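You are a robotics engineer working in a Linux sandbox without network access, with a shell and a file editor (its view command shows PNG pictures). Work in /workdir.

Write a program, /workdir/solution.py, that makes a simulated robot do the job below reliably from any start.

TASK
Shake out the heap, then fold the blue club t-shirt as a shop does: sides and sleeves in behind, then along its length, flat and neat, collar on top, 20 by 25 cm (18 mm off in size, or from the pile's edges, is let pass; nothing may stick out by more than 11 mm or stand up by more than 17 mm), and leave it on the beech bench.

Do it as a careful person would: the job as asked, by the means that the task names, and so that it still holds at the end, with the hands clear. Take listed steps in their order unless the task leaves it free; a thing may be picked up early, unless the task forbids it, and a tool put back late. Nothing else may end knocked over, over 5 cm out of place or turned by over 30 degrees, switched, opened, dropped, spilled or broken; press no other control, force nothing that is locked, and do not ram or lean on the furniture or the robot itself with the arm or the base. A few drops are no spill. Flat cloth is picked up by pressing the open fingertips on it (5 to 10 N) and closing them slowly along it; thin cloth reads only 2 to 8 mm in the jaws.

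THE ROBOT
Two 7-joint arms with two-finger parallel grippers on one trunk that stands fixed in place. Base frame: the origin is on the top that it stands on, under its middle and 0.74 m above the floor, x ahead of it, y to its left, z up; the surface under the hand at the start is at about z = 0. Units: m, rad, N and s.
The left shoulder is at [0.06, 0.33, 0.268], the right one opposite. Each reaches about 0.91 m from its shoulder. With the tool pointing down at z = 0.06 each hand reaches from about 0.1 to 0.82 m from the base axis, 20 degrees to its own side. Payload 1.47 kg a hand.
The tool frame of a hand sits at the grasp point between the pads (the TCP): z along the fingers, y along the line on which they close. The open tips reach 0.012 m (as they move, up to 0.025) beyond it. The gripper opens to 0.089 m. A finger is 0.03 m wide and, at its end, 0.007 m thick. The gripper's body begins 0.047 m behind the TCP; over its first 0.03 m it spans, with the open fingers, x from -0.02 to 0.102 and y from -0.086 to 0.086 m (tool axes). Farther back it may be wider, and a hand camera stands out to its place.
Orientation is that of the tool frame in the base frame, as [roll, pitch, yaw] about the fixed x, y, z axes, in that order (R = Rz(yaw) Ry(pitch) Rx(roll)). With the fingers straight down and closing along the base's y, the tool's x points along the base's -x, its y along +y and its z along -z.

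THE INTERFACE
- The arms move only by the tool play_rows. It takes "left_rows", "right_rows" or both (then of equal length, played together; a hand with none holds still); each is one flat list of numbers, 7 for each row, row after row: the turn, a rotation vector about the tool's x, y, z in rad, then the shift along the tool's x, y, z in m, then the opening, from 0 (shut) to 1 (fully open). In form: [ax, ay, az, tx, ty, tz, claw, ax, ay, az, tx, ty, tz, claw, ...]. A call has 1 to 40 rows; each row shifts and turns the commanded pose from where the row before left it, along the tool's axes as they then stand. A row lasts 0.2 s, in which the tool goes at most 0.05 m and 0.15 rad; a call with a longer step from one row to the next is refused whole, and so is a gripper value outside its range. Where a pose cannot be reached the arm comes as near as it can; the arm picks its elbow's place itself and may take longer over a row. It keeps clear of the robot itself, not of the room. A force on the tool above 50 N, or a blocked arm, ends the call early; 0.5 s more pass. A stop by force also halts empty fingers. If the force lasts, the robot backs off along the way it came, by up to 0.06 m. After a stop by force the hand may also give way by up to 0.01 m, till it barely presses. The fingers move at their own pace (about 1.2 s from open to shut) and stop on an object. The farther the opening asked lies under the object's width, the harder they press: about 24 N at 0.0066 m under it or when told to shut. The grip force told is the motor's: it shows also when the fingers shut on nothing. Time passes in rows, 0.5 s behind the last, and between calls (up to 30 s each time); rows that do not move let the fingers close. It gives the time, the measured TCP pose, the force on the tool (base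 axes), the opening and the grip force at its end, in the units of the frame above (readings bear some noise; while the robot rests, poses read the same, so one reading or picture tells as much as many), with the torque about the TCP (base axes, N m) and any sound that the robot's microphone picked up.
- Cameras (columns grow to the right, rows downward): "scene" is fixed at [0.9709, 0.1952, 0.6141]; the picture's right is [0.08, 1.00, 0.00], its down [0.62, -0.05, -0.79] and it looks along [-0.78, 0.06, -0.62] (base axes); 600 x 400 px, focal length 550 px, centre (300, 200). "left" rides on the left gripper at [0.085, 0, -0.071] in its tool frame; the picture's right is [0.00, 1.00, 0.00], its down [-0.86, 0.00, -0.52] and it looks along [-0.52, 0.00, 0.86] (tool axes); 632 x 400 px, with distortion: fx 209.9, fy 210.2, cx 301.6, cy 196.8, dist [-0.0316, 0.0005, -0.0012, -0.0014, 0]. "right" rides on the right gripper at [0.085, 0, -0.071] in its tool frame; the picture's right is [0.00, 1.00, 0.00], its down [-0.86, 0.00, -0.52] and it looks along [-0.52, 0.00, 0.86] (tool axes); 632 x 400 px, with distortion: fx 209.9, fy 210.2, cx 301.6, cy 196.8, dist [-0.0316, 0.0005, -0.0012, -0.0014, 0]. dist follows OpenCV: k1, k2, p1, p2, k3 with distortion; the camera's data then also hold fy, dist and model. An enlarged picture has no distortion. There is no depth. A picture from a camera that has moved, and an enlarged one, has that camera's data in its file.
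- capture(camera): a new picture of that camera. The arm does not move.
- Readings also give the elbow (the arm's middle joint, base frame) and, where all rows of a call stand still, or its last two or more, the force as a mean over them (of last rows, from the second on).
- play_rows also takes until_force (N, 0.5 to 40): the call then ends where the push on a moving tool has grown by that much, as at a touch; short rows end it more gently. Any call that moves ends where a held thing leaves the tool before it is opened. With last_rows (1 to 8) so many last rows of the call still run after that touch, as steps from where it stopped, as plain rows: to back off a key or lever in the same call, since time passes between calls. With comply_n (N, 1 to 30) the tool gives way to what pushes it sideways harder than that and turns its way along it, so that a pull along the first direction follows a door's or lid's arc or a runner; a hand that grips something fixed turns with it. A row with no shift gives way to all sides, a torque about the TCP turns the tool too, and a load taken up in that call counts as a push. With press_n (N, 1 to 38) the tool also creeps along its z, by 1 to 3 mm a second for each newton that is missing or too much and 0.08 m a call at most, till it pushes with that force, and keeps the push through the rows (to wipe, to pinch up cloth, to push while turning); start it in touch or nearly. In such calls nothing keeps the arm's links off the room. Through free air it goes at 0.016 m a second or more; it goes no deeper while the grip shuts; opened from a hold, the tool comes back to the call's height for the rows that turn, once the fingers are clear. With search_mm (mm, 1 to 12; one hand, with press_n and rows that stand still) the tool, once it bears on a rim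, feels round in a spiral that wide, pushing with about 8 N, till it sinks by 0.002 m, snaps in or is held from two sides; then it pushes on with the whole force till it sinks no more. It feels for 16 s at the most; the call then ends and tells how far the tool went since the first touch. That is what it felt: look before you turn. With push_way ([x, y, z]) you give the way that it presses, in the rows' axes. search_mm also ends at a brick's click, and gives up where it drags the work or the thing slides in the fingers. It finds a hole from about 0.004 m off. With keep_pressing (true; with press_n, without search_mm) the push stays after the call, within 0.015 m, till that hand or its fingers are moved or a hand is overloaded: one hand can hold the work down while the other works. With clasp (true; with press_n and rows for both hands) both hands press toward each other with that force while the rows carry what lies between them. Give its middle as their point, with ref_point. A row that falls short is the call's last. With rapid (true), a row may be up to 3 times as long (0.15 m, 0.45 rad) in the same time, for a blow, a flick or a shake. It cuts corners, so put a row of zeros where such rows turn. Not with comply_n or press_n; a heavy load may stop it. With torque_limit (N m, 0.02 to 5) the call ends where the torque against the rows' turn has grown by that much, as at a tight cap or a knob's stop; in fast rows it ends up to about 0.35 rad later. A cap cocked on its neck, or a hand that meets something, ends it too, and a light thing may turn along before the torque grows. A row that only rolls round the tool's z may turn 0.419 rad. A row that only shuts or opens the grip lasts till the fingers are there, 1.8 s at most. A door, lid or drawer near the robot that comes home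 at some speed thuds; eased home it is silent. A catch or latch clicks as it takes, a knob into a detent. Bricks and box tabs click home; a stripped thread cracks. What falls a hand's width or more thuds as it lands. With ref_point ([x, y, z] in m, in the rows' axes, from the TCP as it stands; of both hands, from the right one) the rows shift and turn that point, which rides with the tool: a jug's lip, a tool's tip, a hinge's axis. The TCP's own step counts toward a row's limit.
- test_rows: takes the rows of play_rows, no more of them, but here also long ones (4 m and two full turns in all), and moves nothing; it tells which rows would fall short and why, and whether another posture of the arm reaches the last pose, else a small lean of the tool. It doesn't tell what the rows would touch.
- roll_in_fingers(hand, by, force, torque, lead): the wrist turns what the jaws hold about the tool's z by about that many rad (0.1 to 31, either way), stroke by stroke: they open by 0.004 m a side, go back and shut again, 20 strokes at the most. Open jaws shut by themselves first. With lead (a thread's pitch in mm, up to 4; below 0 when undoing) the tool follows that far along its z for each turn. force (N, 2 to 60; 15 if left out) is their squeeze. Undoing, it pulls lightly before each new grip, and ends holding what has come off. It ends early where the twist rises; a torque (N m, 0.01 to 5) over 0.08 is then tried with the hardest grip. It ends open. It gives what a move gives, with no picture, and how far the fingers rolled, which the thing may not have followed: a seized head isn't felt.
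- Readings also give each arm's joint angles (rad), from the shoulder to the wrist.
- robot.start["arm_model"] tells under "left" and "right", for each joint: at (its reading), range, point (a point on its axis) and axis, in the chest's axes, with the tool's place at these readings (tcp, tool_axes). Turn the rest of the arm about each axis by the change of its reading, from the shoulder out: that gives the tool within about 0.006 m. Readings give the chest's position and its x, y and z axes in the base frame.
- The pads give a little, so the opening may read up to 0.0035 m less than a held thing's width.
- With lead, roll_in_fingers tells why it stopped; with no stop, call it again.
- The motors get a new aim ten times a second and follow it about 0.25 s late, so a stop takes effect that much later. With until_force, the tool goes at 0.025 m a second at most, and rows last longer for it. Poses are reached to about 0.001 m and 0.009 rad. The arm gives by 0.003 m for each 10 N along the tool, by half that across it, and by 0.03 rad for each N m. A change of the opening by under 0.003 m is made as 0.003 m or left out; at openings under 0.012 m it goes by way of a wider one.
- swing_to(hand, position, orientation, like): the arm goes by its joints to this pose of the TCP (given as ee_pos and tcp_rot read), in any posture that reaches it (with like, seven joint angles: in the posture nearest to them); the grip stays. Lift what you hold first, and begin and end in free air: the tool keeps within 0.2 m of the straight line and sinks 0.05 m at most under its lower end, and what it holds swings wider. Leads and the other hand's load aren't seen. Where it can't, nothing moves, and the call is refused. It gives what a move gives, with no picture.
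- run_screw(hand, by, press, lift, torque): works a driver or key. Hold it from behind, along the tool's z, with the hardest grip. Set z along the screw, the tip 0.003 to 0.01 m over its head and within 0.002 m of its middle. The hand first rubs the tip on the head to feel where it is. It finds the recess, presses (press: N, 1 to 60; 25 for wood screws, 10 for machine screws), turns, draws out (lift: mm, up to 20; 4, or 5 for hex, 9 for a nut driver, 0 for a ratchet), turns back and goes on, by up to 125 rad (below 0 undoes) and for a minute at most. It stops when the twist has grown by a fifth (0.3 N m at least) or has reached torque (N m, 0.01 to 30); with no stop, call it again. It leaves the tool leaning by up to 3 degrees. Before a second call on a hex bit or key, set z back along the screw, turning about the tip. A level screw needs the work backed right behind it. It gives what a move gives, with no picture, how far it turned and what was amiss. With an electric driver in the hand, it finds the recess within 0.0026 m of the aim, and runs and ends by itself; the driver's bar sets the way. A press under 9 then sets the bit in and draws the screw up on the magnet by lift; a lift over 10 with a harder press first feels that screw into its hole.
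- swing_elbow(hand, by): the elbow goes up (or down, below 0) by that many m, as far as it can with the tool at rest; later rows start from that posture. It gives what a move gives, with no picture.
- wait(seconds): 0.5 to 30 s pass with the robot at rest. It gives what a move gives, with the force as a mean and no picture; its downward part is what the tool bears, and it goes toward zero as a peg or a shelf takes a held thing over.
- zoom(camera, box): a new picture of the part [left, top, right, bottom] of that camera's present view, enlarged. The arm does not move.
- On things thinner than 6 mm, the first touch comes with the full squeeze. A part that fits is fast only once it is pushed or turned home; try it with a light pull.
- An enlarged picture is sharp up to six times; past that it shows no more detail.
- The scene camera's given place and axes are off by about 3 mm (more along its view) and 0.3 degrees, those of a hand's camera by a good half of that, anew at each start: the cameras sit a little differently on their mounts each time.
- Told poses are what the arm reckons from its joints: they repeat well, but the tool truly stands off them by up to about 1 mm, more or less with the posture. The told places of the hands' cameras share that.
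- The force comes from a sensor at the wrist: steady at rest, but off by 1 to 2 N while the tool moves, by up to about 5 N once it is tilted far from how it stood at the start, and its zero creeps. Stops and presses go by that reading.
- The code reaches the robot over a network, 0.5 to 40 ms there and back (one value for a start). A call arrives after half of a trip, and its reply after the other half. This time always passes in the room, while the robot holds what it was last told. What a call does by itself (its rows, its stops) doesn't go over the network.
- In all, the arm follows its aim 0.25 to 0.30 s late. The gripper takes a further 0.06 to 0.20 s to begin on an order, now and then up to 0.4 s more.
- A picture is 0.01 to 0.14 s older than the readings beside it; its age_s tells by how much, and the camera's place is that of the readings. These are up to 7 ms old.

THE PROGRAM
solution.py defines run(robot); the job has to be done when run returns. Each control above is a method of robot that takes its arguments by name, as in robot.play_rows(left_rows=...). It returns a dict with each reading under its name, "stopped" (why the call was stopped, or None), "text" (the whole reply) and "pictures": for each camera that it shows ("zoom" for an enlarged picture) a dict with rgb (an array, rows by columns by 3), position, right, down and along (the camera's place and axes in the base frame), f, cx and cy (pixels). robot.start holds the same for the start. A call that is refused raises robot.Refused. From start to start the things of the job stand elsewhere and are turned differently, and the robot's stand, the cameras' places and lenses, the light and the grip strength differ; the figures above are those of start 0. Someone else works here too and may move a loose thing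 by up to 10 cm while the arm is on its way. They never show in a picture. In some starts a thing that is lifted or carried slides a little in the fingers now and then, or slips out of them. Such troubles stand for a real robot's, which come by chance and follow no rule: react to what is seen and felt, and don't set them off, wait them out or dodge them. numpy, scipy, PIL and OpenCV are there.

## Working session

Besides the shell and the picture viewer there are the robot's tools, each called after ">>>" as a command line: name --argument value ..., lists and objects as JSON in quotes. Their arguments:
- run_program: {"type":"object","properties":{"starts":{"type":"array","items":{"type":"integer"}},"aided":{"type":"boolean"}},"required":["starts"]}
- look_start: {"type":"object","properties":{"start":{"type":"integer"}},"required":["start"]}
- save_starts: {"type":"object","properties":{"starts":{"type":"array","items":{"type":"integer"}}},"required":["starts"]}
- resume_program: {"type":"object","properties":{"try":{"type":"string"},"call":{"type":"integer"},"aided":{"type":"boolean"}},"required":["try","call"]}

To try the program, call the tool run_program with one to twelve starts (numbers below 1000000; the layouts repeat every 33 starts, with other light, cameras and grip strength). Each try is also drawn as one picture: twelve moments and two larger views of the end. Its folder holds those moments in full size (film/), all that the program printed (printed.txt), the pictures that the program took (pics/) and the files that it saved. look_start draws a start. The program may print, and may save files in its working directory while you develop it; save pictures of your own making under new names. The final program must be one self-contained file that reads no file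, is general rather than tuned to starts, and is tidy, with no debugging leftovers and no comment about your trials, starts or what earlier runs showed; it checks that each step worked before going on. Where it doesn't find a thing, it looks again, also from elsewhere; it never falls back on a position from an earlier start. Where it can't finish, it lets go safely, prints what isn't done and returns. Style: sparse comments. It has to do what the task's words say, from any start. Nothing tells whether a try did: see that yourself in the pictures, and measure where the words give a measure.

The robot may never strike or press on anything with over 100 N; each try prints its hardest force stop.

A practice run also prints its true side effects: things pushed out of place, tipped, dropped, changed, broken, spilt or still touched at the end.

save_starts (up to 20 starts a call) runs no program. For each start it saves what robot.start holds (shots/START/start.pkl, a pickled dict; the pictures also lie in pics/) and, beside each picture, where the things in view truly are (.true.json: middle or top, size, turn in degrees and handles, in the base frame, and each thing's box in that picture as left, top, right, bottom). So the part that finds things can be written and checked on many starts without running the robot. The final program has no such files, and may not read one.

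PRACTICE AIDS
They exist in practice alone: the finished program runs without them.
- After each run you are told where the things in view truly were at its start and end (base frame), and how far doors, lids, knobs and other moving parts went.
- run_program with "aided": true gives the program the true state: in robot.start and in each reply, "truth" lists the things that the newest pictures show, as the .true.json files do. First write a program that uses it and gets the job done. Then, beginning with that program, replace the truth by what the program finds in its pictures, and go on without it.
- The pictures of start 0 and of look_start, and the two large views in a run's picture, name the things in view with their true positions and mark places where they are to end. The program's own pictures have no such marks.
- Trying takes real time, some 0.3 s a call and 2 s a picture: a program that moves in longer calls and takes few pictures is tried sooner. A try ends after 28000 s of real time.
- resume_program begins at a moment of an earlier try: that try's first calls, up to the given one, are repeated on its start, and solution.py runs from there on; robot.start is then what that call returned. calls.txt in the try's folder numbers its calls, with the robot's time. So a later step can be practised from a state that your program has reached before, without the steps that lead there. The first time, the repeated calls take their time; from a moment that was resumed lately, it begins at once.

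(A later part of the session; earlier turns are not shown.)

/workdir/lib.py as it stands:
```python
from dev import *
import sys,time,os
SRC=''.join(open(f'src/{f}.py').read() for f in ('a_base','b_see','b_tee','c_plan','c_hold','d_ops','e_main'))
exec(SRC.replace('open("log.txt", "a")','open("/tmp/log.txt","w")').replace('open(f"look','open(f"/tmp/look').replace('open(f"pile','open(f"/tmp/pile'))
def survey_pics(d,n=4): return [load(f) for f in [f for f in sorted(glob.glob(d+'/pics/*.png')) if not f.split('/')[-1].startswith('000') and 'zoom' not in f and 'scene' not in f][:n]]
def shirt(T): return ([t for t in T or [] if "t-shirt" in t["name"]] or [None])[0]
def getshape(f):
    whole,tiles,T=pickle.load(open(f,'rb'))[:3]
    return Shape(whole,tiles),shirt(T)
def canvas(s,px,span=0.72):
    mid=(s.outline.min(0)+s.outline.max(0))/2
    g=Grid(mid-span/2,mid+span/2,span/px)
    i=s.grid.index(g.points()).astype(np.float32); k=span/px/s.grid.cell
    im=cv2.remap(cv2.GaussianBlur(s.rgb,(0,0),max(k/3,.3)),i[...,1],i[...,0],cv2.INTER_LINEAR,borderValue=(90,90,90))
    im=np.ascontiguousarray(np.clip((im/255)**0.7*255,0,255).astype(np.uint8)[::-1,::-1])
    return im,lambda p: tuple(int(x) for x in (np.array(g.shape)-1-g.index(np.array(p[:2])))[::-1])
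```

```bash
cd /workdir && for a in 108:24 108:14 101:24 101:12 99:7 119:24 112:7 100:24; do s=${a%:*}; k=${a#*:}; echo "== $a"; awk "/LOOK $k /,/DID half/" runs/030_start$s/log.txt | grep -E "try|play|!!|elbow" | cut -c1-290; done; cat t_arc.py
```

```text
== 108:24
[5661]   try half 0.05 0.1 [0.261, 0.017, 0.008, 2.854, 0.028, 0.096, 0.506] [0.328, 0.245, 0.025, 2.854, -0.192, 0.057, 0.0] [0.408, -0.035, 0.008, -0.288, 0.028, 0.096, 0.506] [0.476, 0.193, 0.025, -0.288, -0.192, 0.057, 0.0]
[5671]    play 921.0 1 {} l [0.19, 0.088, 0.16] 0.046 [0.1, 0.2, 0.1] [1.2, -0.4, -0.1, 2.5, -0.0, 1.2, -2.3] 0.04 r [0.508, -0.035, 0.16] 0.045 [-0.4, -0.4, 0.0] [0.6, 0.3, 0.0, 1.8, -0.0, 1.0, 0.9] 0.17 
[5675]    play 922.6 5 {} l [0.26, 0.016, 0.008] 0.046 [0.1, 0.4, 0.1] [1.1, 0.1, -0.1, 2.5, -0.1, 0.6, -2.3] 0.1 r [0.408, -0.035, 0.009] 0.045 [-0.3, -1.0, -0.1] [0.6, 0.3, 0.1, 2.4, 0.1, 0.4, 0.9] 0.16 
[5712]    play 925.5 8 {'press_n': 7} l [0.268, 0.037, 0.004] 0.007 [-0.6, 0.5, 8.1] [1.1, 0.1, -0.1, 2.6, -0.1, 0.5, -2.3] 0.1 r [0.416, -0.011, 0.004] 0.007 [-0.3, 0.1, 5.3] [0.6, 0.3, 0.1, 2.3, 0.1, 0.4, 0.9] 0.17 
[5762]    play 929.0 14 {} l [0.251, -0.012, 0.196] 0.006 [0.5, 0.0, -0.1] [1.1, -0.2, -0.0, 2.3, -0.0, 1.1, -2.4] 0.05 r [0.398, -0.067, 0.198] 0.006 [-0.8, -0.1, 0.1] [0.6, -0.1, 0.0, 2.2, 0.0, 1.1, 0.9] 0.07 
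[5799]    play 931.8 11 {} l [0.302, 0.159, 0.033] 0.006 [0.7, -0.2, 0.0] [1.0, -0.1, -0.4, 2.7, 0.0, 0.7, -2.9] 0.09 r [0.45, 0.107, 0.032] 0.006 [-0.9, -0.3, 0.2] [0.7, 0.7, 0.1, 1.6, 0.1, 1.0, 1.0] 0.23 
[5817]    play 933.2 1 {} l [0.304, 0.164, 0.032] 0.016 [0.2, 0.1, 0.1] [0.9, -0.1, -0.4, 2.7, 0.0, 0.7, -2.9] 0.09 r [0.451, 0.112, 0.032] 0.016 [-0.2, -0.5, 0.1] [0.7, 0.7, 0.1, 1.6, 0.1, 1.0, 1.0] 0.23 
[5835]    play 935.6 8 {} l [0.253, 0.303, 0.159] 0.016 [-0.1, 0.1, 0.1] [0.7, -0.5, -0.5, 2.6, -0.2, 1.5, -2.8] 0.01 r [0.572, 0.18, 0.16] 0.016 [-0.3, -0.4, 0.1] [0.8, 0.8, 0.0, 1.1, -0.0, 1.1, 1.1] 0.24 
== 108:14
[3902]   try half 0.049 0.1 [0.261, 0.018, 0.008, 2.827, 0.031, 0.095, 0.506] [0.338, 0.256, 0.025, 2.827, -0.19, 0.062, 0.0] [0.398, -0.047, 0.008, -0.314, 0.031, 0.095, 0.506] [0.475, 0.191, 0.025, -0.314, -0.19, 0.062, 0.0]
[3912]    play 611.9 1 {} l [0.19, 0.089, 0.16] 0.045 [0.1, 0.0, 0.4] [1.2, -0.4, -0.1, 2.5, -0.0, 1.2, -2.3] 0.04 r [0.498, -0.046, 0.16] 0.045 [-0.2, -0.1, 0.0] [0.6, 0.2, 0.0, 1.9, -0.0, 1.0, 0.9] 0.15 
[3919]    play 613.5 5 {} l [0.261, 0.019, 0.008] 0.045 [0.4, -0.2, -0.1] [1.2, 0.1, -0.1, 2.5, -0.1, 0.6, -2.3] 0.1 r [0.398, -0.046, 0.009] 0.045 [0.0, -0.6, 0.2] [0.6, 0.2, 0.1, 2.4, 0.1, 0.4, 0.9] 0.15 
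[3968]    play 616.2 8 {'press_n': 7} l [0.27, 0.04, 0.004] 0.007 [1.0, 1.3, 9.5] [1.1, 0.1, -0.1, 2.6, -0.1, 0.5, -2.3] 0.1 r [0.407, -0.023, 0.004] 0.007 [-0.4, -0.2, 5.3] [0.6, 0.3, 0.1, 2.4, 0.1, 0.4, 0.9] 0.17 
[4027]    play 619.7 14 {} l [0.255, 0.0, 0.196] 0.006 [0.9, -0.3, 0.1] [1.1, -0.3, -0.1, 2.3, -0.0, 1.1, -2.4] 0.05 r [0.392, -0.066, 0.197] 0.006 [-0.8, 0.3, -0.3] [0.6, -0.1, 0.1, 2.2, 0.0, 1.1, 1.0] 0.07 
[4073]    play 622.5 11 {} l [0.307, 0.162, 0.032] 0.006 [0.6, -0.5, 0.2] [1.0, -0.1, -0.4, 2.7, 0.0, 0.7, -2.8] 0.09 r [0.443, 0.098, 0.034] 0.006 [-0.9, 0.1, 0.2] [0.7, 0.6, 0.1, 1.7, 0.1, 1.0, 1.0] 0.23 
[4099]    play 624.0 1 {} l [0.307, 0.167, 0.033] 0.016 [0.4, -0.3, 0.2] [1.0, -0.1, -0.4, 2.7, 0.0, 0.8, -2.8] 0.09 r [0.446, 0.103, 0.032] 0.016 [-0.3, -0.2, 0.0] [0.7, 0.6, 0.1, 1.6, 0.1, 1.0, 1.0] 0.23 
[4128]    play 626.3 8 {} l [0.258, 0.305, 0.159] 0.016 [0.3, -0.1, 0.2] [0.7, -0.5, -0.6, 2.6, -0.2, 1.5, -2.8] 0.01 r [0.566, 0.17, 0.161] 0.016 [-0.3, -0.4, -0.2] [0.7, 0.8, 0.1, 1.1, -0.0, 1.1, 1.1] 0.23 
== 101:24
[6059]   try half 0.098 0.05 [0.366, 0.07, 0.008, 0.392, 0.038, -0.092, 0.506] [0.481, -0.208, 0.025, 0.392, -0.127, -0.215, 0.0] [0.229, 0.022, 0.008, -2.749, 0.038, -0.092, 0.506] [0.344, -0.256, 0.025, -2.749, -0.185, -0.076, 0.0]
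[6067]    play 1004.0 1 {} l [0.466, 0.071, 0.16] 0.045 [-0.2, -0.3, 0.9] [0.4, 0.1, 0.1, 2.1, -0.0, 1.0, 1.0] 0.13 r [0.158, -0.048, 0.16] 0.045 [-0.5, -0.1, 0.6] [1.5, -0.4, -0.2, 2.5, -0.1, 1.2, -2.2] 0.07 
[6072]    play 1005.6 5 {} l [0.366, 0.071, 0.008] 0.045 [-0.5, -1.2, 0.6] [0.5, 0.1, 0.2, 2.6, 0.1, 0.3, 1.0] 0.13 r [0.228, 0.021, 0.008] 0.045 [-0.6, -0.4, 0.6] [1.4, 0.2, -0.3, 2.5, -0.0, 0.6, -2.3] 0.09 
[6095]    play 1007.8 8 {'press_n': 7} l [0.378, 0.048, 0.005] 0.008 [0.3, 0.0, 7.2] [0.5, 0.2, 0.2, 2.5, 0.0, 0.3, 1.1] 0.15 r [0.239, 0.001, 0.004] 0.007 [0.4, 0.0, 7.2] [1.4, 0.2, -0.3, 2.5, -0.1, 0.5, -2.4] 0.09 
[6126]    play 1011.2 13 {} l [0.377, 0.041, 0.196] 0.007 [-0.4, -0.7, 0.5] [0.5, -0.1, 0.2, 2.2, 0.0, 1.1, 1.1] 0.07 r [0.239, -0.008, 0.197] 0.004 [0.0, 0.1, 0.3] [1.4, -0.3, -0.3, 2.4, -0.1, 1.1, -2.4] 0.06 
[6159]    play 1014.0 11 {} l [0.454, -0.124, 0.033] 0.007 [-1.4, -0.8, 0.4] [0.6, 0.7, 0.3, 1.6, 0.0, 1.0, 1.2] 0.24 r [0.318, -0.176, 0.032] 0.004 [-0.1, 0.4, 0.6] [1.2, -0.1, -0.7, 2.7, -0.0, 0.8, -2.8] 0.1 
[6176]    play 1015.3 1 {} l [0.455, -0.129, 0.032] 0.016 [-0.3, -0.3, 1.0] [0.6, 0.7, 0.3, 1.5, 0.0, 1.0, 1.2] 0.25 r [0.319, -0.182, 0.033] 0.016 [-0.7, -0.2, 0.5] [1.2, -0.1, -0.7, 2.7, -0.1, 0.8, -2.8] 0.09 
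[6197]    play 1017.6 8 {} l [0.586, -0.195, 0.16] 0.016 [-0.2, -0.8, 0.8] [0.7, 0.8, 0.1, 1.1, -0.1, 1.0, 1.3] 0.24 r [0.249, -0.246, 0.16] 0.016 [-0.8, -0.2, 0.4] [1.0, -0.5, -0.6, 2.5, -0.2, 1.5, -2.5] 0.04 
== 101:12
[3231]   try half 0.079 0.05 [0.359, 0.068, 0.008, 0.447, 0.043, -0.09, 0.506] [0.487, -0.2, 0.025, 0.447, -0.18, -0.086, 0.0] [0.216, 0.017, 0.008, -2.695, 0.043, -0.09, 0.506] [0.344, -0.251, 0.025, -2.695, -0.18, -0.086, 0.0]
[3244]    play 503.3 1 {} l [0.458, 0.068, 0.16] 0.045 [-0.3, 0.0, 0.4] [0.4, 0.1, 0.2, 2.1, -0.0, 1.0, 1.0] 0.12 r [0.145, -0.054, 0.16] 0.045 [-0.1, -0.6, 0.3] [1.5, -0.4, -0.2, 2.5, -0.1, 1.2, -2.2] 0.06 
[3250]    play 504.9 5 {} l [0.359, 0.068, 0.009] 0.045 [-0.3, 0.1, 0.4] [0.5, 0.1, 0.2, 2.6, 0.0, 0.3, 1.1] 0.13 r [0.217, 0.017, 0.008] 0.045 [0.2, -1.0, 0.1] [1.4, 0.2, -0.2, 2.5, -0.1, 0.6, -2.3] 0.09 
[3294]    play 507.6 8 {'press_n': 7} l [0.371, 0.046, 0.004] 0.007 [-0.7, 0.8, 5.9] [0.5, 0.2, 0.2, 2.5, 0.0, 0.3, 1.2] 0.15 r [0.227, -0.002, 0.004] 0.006 [0.5, -1.9, 9.6] [1.4, 0.1, -0.2, 2.6, -0.1, 0.5, -2.4] 0.09 
[3350]    play 510.8 13 {} l [0.37, 0.044, 0.197] 0.006 [-1.2, -0.2, -0.2] [0.5, -0.1, 0.2, 2.2, 0.0, 1.1, 1.2] 0.06 r [0.227, -0.009, 0.196] 0.004 [0.6, -0.3, -0.1] [1.3, -0.4, -0.2, 2.4, -0.1, 1.1, -2.4] 0.06 
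[3393]    play 513.6 11 {} l [0.455, -0.114, 0.032] 0.006 [-1.6, 0.1, 0.2] [0.6, 0.7, 0.3, 1.6, 0.0, 0.9, 1.3] 0.24 r [0.315, -0.172, 0.033] 0.005 [0.3, 0.3, 1.2] [1.1, -0.1, -0.6, 2.7, -0.0, 0.8, -2.8] 0.1 
[3417]    play 514.9 1 {} l [0.457, -0.12, 0.033] 0.016 [-0.7, 0.1, 0.6] [0.6, 0.7, 0.3, 1.6, 0.0, 1.0, 1.3] 0.25 r [0.316, -0.176, 0.033] 0.016 [-0.1, -0.1, 0.9] [1.1, -0.1, -0.6, 2.7, -0.0, 0.8, -2.8] 0.09 
[3443]    play 517.1 8 {} l [0.59, -0.181, 0.16] 0.016 [0.0, 0.3, 0.1] [0.7, 0.8, 0.2, 1.1, -0.1, 1.0, 1.3] 0.25 r [0.251, -0.239, 0.16] 0.016 [-0.6, 0.6, 0.0] [1.0, -0.5, -0.5, 2.5, -0.2, 1.5, -2.5] 0.04 
== 99:7
[1774]   try half 0.035 0.1 [0.322, -0.006, 0.008, 2.716, 0.041, 0.091, 0.506] [0.421, 0.211, 0.023, 2.716, 0.0, 0.0, 0.0] [0.464, -0.067, 0.008, -0.426, 0.041, 0.091, 0.506] [0.562, 0.149, 0.023, -0.426, 0.0, 0.0, 0.0]
[1784]    play 310.2 1 {} l [0.252, 0.065, 0.16] 0.045 [-0.1, 0.0, 0.4] [1.2, -0.4, -0.3, 2.5, -0.1, 1.0, -2.5] 0.05 r [0.564, -0.067, 0.16] 0.046 [0.2, 0.2, -0.3] [0.5, 0.4, -0.0, 1.7, 0.0, 1.1, 0.9] 0.2 
[1794]    play 312.0 5 {} l [0.323, -0.006, 0.008] 0.045 [0.1, -0.5, 0.1] [1.3, 0.3, -0.3, 2.4, -0.0, 0.6, -2.6] 0.11 r [0.465, -0.069, 0.008] 0.046 [-0.1, 0.1, -0.1] [0.5, 0.3, 0.0, 2.3, 0.1, 0.4, 0.9] 0.18 
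[1858]    play 314.4 8 {'press_n': 7} l [0.334, 0.014, 0.004] 0.006 [0.2, 0.7, 8.5] [1.2, 0.3, -0.3, 2.4, -0.0, 0.5, -2.6] 0.12 r [0.476, -0.045, 0.004] 0.007 [0.4, 0.3, 5.0] [0.5, 0.4, 0.0, 2.2, 0.1, 0.5, 1.0] 0.2 
[1932]    play 317.9 14 {} l [0.308, -0.035, 0.196] 0.004 [0.5, -0.4, -0.1] [1.2, -0.1, -0.2, 2.2, -0.0, 1.1, -2.6] 0.08 r [0.45, -0.098, 0.196] 0.006 [-1.0, 0.1, -0.6] [0.5, -0.0, 0.0, 2.1, 0.0, 1.1, 1.0] 0.1 
[1992]    play 320.8 11 {} l [0.39, 0.133, 0.03] 0.004 [0.1, -0.9, 0.4] [1.0, 0.1, -0.4, 2.6, 0.0, 0.5, -2.9] 0.11 r [0.531, 0.068, 0.032] 0.006 [-0.9, -0.1, 0.2] [0.7, 0.7, 0.1, 1.6, -0.0, 0.9, 1.2] 0.24 
[2021]    play 322.1 1 {} l [0.392, 0.138, 0.029] 0.016 [0.0, -0.3, 0.1] [1.0, 0.1, -0.4, 2.6, 0.0, 0.5, -2.9] 0.12 r [0.531, 0.072, 0.029] 0.016 [-0.2, 0.0, 0.0] [0.7, 0.7, 0.1, 1.6, -0.0, 0.9, 1.2] 0.24 
[2058]    play 324.5 8 {} l [0.353, 0.273, 0.161] 0.016 [-0.3, 0.1, 0.1] [0.8, -0.5, -0.6, 2.5, -0.3, 1.2, -2.8] 0.01 r [0.662, 0.137, 0.16] 0.016 [-0.2, 0.1, -0.2] [0.6, 0.8, 0.0, 1.1, -0.1, 0.9, 1.1] 0.26 
== 119:24
[6240]   try half 0.004 0.05 [0.628, 0.023, 0.008, 1.364, -0.098, 0.021, 0.506] [0.336, 0.084, 0.023, 1.364, 0.0, 0.0, 0.0] [0.579, -0.117, 0.008, -1.778, -0.098, 0.021, 0.506] [0.288, -0.056, 0.023, -1.778, 0.0, 0.0, 0.0]
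[6247]    play 1043.2 1 {} l [0.698, 0.093, 0.16] 0.045 [-0.1, -0.1, 1.1] [0.4, 0.7, -0.0, 1.1, 0.0, 1.2, 1.7] 0.28 r [0.508, -0.187, 0.16] 0.045 [-0.3, 0.5, 0.0] [0.2, 0.1, 0.1, 2.1, -0.0, 1.0, 2.1] 0.12 
[6257]    play 1045.5 5 {} l [0.628, 0.024, 0.007] 0.045 [-0.2, 0.0, 0.9] [0.5, 0.9, -0.0, 1.2, 0.0, 1.1, 1.8] 0.29 r [0.58, -0.116, 0.01] 0.045 [-0.2, 0.7, 0.2] [0.4, 0.6, -0.0, 1.7, 0.1, 0.9, 2.1] 0.26 
[6289]    play 1048.4 8 {'press_n': 7} l [0.607, 0.027, 0.003] 0.005 [-1.1, 0.8, 7.8] [0.5, 0.8, -0.0, 1.4, 0.0, 1.0, 1.8] 0.28 r [0.559, -0.111, 0.004] 0.005 [-1.3, 0.6, 8.5] [0.4, 0.6, 0.0, 1.8, 0.1, 0.8, 2.1] 0.25 
[6336]    play 1052.4 13 {} l [0.6, 0.03, 0.195] 0.004 [-0.5, -0.8, 0.9] [0.5, 0.5, -0.0, 1.4, 0.0, 1.3, 1.9] 0.23 r [0.55, -0.112, 0.193] 0.004 [0.3, 1.3, -0.5] [0.4, 0.2, -0.0, 1.8, 0.0, 1.1, 2.2] 0.17 
[6370]    play 1056.0 11 {} l [0.413, 0.063, 0.03] 0.004 [-0.3, -0.6, 1.5] [0.6, 0.2, 0.0, 2.3, -0.0, 0.6, 2.0] 0.15 r [0.37, -0.078, 0.03] 0.005 [0.3, 1.1, 0.0] [0.6, 0.1, 0.1, 2.5, -0.0, 0.5, 2.5] 0.12 
[6384]    play 1057.4 1 {} l [0.408, 0.065, 0.03] 0.016 [-0.1, 0.0, 1.0] [0.6, 0.2, 0.0, 2.4, -0.0, 0.6, 2.0] 0.15 r [0.362, -0.077, 0.03] 0.016 [0.1, 0.7, -0.3] [0.6, 0.1, 0.1, 2.5, -0.0, 0.5, 2.5] 0.12 
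[6398]    play 1059.5 8 {} l [0.41, 0.15, 0.159] 0.016 [0.0, 0.0, 0.6] [0.5, -0.2, -0.1, 2.4, -0.0, 0.9, 1.9] 0.05 r [0.223, -0.135, 0.16] 0.016 [-0.1, 1.0, 0.3] [0.7, -0.4, 0.2, 2.6, 0.1, 1.3, 2.6] -0.01 
== 112:7
[2035]   try half 0.039 0.1 [0.361, -0.038, 0.008, 2.924, 0.217, 0.054, 0.506] [0.412, 0.192, 0.023, 2.924, 0.0, 0.0, 0.0] [0.504, -0.064, 0.008, -0.218, 0.022, 0.098, 0.506] [0.555, 0.165, 0.023, -0.218, 0.032, 0.146, 0.0]
[2047]    play 355.2 1 {} l [0.291, 0.033, 0.16] 0.044 [0.1, -0.1, -0.3] [1.2, -0.3, -0.3, 2.4, -0.1, 1.0, -2.4] 0.06 r [0.604, -0.063, 0.16] 0.045 [-0.5, 0.7, -0.9] [0.5, 0.5, -0.0, 1.5, 0.0, 1.1, 0.7] 0.23 
[2057]    play 357.1 5 {} l [0.361, -0.038, 0.008] 0.044 [0.2, -0.5, -0.7] [1.3, 0.3, -0.3, 2.3, -0.3, 0.5, -2.2] 0.12 r [0.503, -0.065, 0.008] 0.045 [-0.6, 0.5, -0.5] [0.5, 0.4, 0.0, 2.1, 0.1, 0.5, 0.6] 0.21 
[2101]    play 359.3 8 {'press_n': 7} l [0.368, -0.018, 0.006] 0.007 [0.5, -1.8, 6.6] [1.2, 0.3, -0.3, 2.4, -0.3, 0.4, -2.2] 0.12 r [0.51, -0.041, 0.003] 0.007 [-0.8, 0.6, 6.4] [0.5, 0.5, 0.1, 2.1, 0.1, 0.5, 0.7] 0.22 
[2167]    play 362.7 14 {} l [0.352, -0.07, 0.197] 0.006 [0.4, -0.3, -1.0] [1.2, -0.0, -0.2, 2.1, -0.2, 0.9, -2.3] 0.09 r [0.494, -0.098, 0.196] 0.006 [-1.0, 0.5, -0.7] [0.5, 0.1, -0.0, 2.0, -0.0, 1.1, 0.7] 0.13 
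[2255]    play 365.6 11 {} l [0.399, 0.106, 0.03] 0.006 [1.3, -0.6, 0.3] [1.1, 0.1, -0.5, 2.5, 0.1, 0.6, -2.9] 0.12 r [0.542, 0.074, 0.033] 0.006 [-2.2, 0.6, -0.4] [0.6, 0.8, 0.1, 1.3, 0.1, 1.1, 0.9] 0.27 
[2303]    play 366.9 1 {} l [0.4, 0.112, 0.031] 0.016 [0.0, -0.5, -0.2] [1.0, 0.1, -0.5, 2.5, 0.1, 0.6, -2.9] 0.12 r [0.542, 0.078, 0.033] 0.016 [-0.8, 0.5, -0.4] [0.6, 0.9, 0.1, 1.2, 0.1, 1.2, 0.9] 0.27 
[2332]    play 369.2 8 {} l [0.348, 0.251, 0.159] 0.016 [0.2, -0.3, -0.9] [0.8, -0.5, -0.5, 2.5, -0.2, 1.2, -2.8] 0.02 r [0.66, 0.148, 0.161] 0.016 [-0.8, 0.6, -0.6] [0.7, 0.8, 0.0, 1.1, -0.0, 0.8, 0.9] 0.26 
== 100:24
[6013]   try half 0.038 0 [0.617, 0.126, 0.008, 1.667, -0.1, -0.01, 0.506] [0.276, 0.093, 0.025, 1.667, -0.019, 0.199, 0.0] [0.63, -0.025, 0.008, -1.474, -0.1, -0.01, 0.506] [0.289, -0.058, 0.025, -1.474, -0.019, 0.199, 0.0]
[6025]    play 1041.6 1 {} l [0.617, 0.226, 0.16] 0.044 [0.7, 0.2, -0.6] [0.2, 0.4, -0.0, 1.7, 0.0, 1.1, 1.8] 0.21 r [0.559, -0.097, 0.16] 0.044 [-0.6, 0.1, -0.3] [0.4, 0.3, 0.0, 1.8, -0.0, 1.1, 1.9] 0.19 
[6038]    play 1044.1 5 {} l [0.617, 0.126, 0.009] 0.044 [0.6, 0.3, -0.7] [0.3, 0.7, 0.0, 1.6, 0.0, 0.9, 2.0] 0.28 r [0.631, -0.025, 0.009] 0.044 [-0.8, 0.0, -0.4] [0.5, 0.9, 0.0, 1.2, 0.0, 1.1, 1.9] 0.3 
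[6064]    play 1046.4 8 {'press_n': 7} l [0.597, 0.123, 0.004] 0.008 [1.0, 0.1, 8.4] [0.3, 0.7, 0.0, 1.7, 0.0, 0.9, 2.0] 0.27 r [0.61, -0.026, 0.004] 0.006 [-0.6, 0.4, 9.0] [0.5, 0.8, 0.0, 1.4, 0.0, 1.0, 2.0] 0.29 
[6108]    play 1049.7 13 {} l [0.544, 0.12, 0.195] 0.006 [0.9, -0.1, -0.8] [0.4, 0.2, 0.0, 1.8, 0.0, 1.1, 2.1] 0.16 r [0.556, -0.034, 0.193] 0.005 [-0.9, 0.3, -0.3] [0.5, 0.4, 0.0, 1.6, -0.0, 1.2, 2.0] 0.2 
[6162]    play 1053.2 14 {} l [0.353, 0.106, 0.029] 0.006 [1.1, -0.3, -0.5] [0.5, 0.0, 0.1, 2.6, -0.0, 0.5, 2.3] 0.1 r [0.362, -0.046, 0.035] 0.005 [-0.5, 0.8, -0.2] [0.5, 0.1, 0.2, 2.6, 0.9, 0.4, 1.3] 0.12 
[6181]    play 1054.7 1 {} l [0.346, 0.105, 0.03] 0.016 [1.0, 0.3, -0.7] [0.5, -0.0, 0.1, 2.6, -0.0, 0.5, 2.3] 0.1 r [0.355, -0.047, 0.035] 0.016 [-0.7, 0.1, -0.2] [0.5, 0.1, 0.2, 2.6, 0.9, 0.4, 1.4] 0.11 
[6198]    play 1058.0 9 {} l [0.347, 0.169, 0.159] 0.016 [0.7, 0.3, -0.7] [0.5, -0.4, -0.0, 2.5, -0.0, 1.0, 2.2] 0.01 r [0.215, -0.123, 0.159] 0.016 [-0.6, -0.1, -0.3] [0.5, -0.4, 0.4, 2.5, 0.2, 1.3, 2.3] -0.02 
from lib import *
import re
# pictures taken during each completed half fold
def during(d):
    L=open(d+'/log.txt').read().split('\n'); calls=[l.split() for l in open(d+'/calls.txt')]
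    caps=[float(c[1]) for c in calls if c[3] in('capture','zoom')]
    fs=[f for f in sorted(glob.glob(d+'/pics/*.png'),key=lambda f:int(f.split('/')[-1].split('_')[0])) if not f.split('/')[-1].startswith('000')]
    assert len(fs)==len(caps),(len(fs),len(caps))
    for l in L:
        if 'DID half' in l:
            t=float(l.split()[-1]); yield [f for f,c in zip(fs,caps) if c<t-1][-8:]
ims=[]
for a in sys.argv[1:]:
    r,s,k=a.split(':'); fs=list(during(f'runs/{r}_start{s}'))[int(k)-1]
    for f in fs[2:]:
        p=load(f); im=p['rgb']
        if 'scene' in f:
            b=blueness(im)>.15; b=largest(b); y,x=np.nonzero(b); cx,cy=int(np.clip(x.mean(),150,450)),int(np.clip(y.mean(),110,290)); im=im[cy-110:cy+110,cx-150:cx+150]
        else: im=im[130:400,118:486]
        im=np.ascontiguousarray(np.clip((cv2.resize(im,(330,242),interpolation=cv2.INTER_CUBIC)/255)**.7*255,0,255).astype(np.uint8)); cv2.putText(im,a+' '+f.split('_')[-1][:-4],(2,12),0,.45,(255,255,0),1); ims.append(im)
save(grid(ims,6))
```

```bash
cd /workdir && for d in runs/030_start*; do echo $d; awk '/LOOK/{l=$3} /FIRST/{f=$0} /STRIP/{s=$0} /DID/{ if(prev=="first" && $3!="second") print "  look",l,f; if(prev=="second" && $3!="half") print "  look",l,s; prev=$3; f=""; s=""}' $d/log.txt | cut -c1-220; grep -h SITES $d/log.txt | head -2; done
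```

```text
runs/030_start100
  look 7 [1967] FIRST [0.843, 0.933, 0.723] 0.007 [-0.085, -0.08] 0.008944272 [0.269, 0.372]
  look 21 [5327] STRIP [0.208, 0.475] [0.003, 0.007, 0.006, 0.016] 0.991 [[-0.107, 0.11], [-0.105, 0.108], [-0.104, 0.1], [-0.1, 0.101], [-0.1, 0.106]]
[142] SITES {('left', 1): 0.02, ('left', -1): 0.053, ('right', -1): 0.073, ('right', 1): 0.1}
[5348] SITES {('left', 1): 0.02, ('left', -1): 0.058, ('right', -1): 0.073, ('right', 1): 0.1}
runs/030_start101
  look 9 [2492] FIRST [0.811, 0.979, 0.82] 0.008 [-0.078, -0.099] 0.008944272 [0.269, 0.367]
[145] SITES {('left', 1): 0.375, ('left', -1): 0.459, ('right', -1): 1.513, ('right', 1): 0.556}
[310] SITES {('left', 1): 0.325, ('left', -1): 0.196, ('right', -1): 0.234, ('right', 1): 0.461}
runs/030_start104
  look 8 [2110] FIRST [0.878, 0.982, 0.892] 0.003 [-0.119, -0.108] 0.0113137085 [0.262, 0.36]
[135] SITES {('left', 1): 0.0, ('left', -1): 0.04, ('right', -1): 0.051, ('right', 1): 0.029}
runs/030_start105
[147] SITES {('left', 1): 0.376, ('left', -1): 0.365, ('right', -1): 1.01, ('right', 1): 0.52}
[307] SITES {('left', 1): 0.318, ('left', -1): 0.186, ('right', -1): 0.234, ('right', 1): 0.461}
runs/030_start108
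  look 8 [2308] STRIP [0.197, 0.473] [0.014, 0.003, 0.001, 0.01] 1.002 [[-0.099, 0.098], [-0.096, 0.098], [-0.096, 0.099], [-0.1, 0.098], [-0.111, 0.099]]
  look 11 [3045] STRIP [0.192, 0.475] [0.004, 0.005, 0.002, 0.012] 0.994 [[-0.1, 0.098], [-0.096, 0.097], [-0.095, 0.096], [-0.095, 0.093], [-0.097, 0.093]]
[141] SITES {('left', 1): 0.617, ('left', -1): 0.804, ('right', -1): 0.112, ('right', 1): 0.194}
[307] SITES {('left', 1): 0.115, ('left', -1): 0.108, ('right', -1): 0.056, ('right', 1): 0.07}
runs/030_start112
[145] SITES {('left', 1): 0.327, ('left', -1): 0.277, ('right', -1): 0.077, ('right', 1): 0.07}
[307] SITES {('left', 1): 0.097, ('left', -1): 0.18, ('right', -1): 0.052, ('right', 1): 0.014}
runs/030_start114
  look 7 [1685] STRIP [0.195, 0.48] [0.001, 0.005, 0.004, 0.015] 0.994 [[-0.098, 0.1], [-0.098, 0.097], [-0.097, 0.096], [-0.095, 0.097], [-0.095, 0.102]]
[138] SITES {('left', 1): 0.052, ('left', -1): 0.063, ('right', -1): 0.152, ('right', 1): 0.12}
[1705] SITES {('left', 1): 0.052, ('left', -1): 0.085, ('right', -1): 0.152, ('right', 1): 0.12}
runs/030_start118
[140] SITES {('left', 1): 0.743, ('left', -1): 1.596, ('right', -1): 1.42, ('right', 1): 0.842}
[300] SITES {('left', 1): 0.321, ('left', -1): 0.174, ('right', -1): 0.234, ('right', 1): 0.45}
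runs/030_start119
  look 10 [2920] FIRST [0.844, 0.94, 0.72] 0.009 [-0.066, -0.082] 0.016492423 [0.282, 0.371]
  look 21 [5624] FIRST [0.75, 0.867, 0.779] 0.014 [-0.1, -0.088] 0.008 [0.269, 0.37]
[142] SITES {('left', 1): 0.246, ('left', -1): 0.372, ('right', -1): 0.074, ('right', 1): 0.077}
[306] SITES {('left', 1): 0.123, ('left', -1): 0.131, ('right', -1): 0.049, ('right', 1): 0.019}
runs/030_start124
[146] SITES {('left', 1): 0.883, ('left', -1): 1.562, ('right', -1): 1.877, ('right', 1): 0.918}
[304] SITES {('left', 1): 0.327, ('left', -1): 0.196, ('right', -1): 0.234, ('right', 1): 0.478}
runs/030_start128
[137] SITES {('left', 1): 0.322, ('left', -1): 0.124, ('right', -1): 0.643, ('right', 1): 0.352}
[289] SITES {('left', 1): 0.014, ('left', -1): 0.053, ('right', -1): 0.044, ('right', 1): 0.013}
runs/030_start99
[140] SITES {('left', 1): 0.523, ('left', -1): 1.028, ('right', -1): 0.114, ('right', 1): 0.284}
[307] SITES {('left', 1): 0.251, ('left', -1): 0.179, ('right', -1): 0.056, ('right', 1): 0.067}
```

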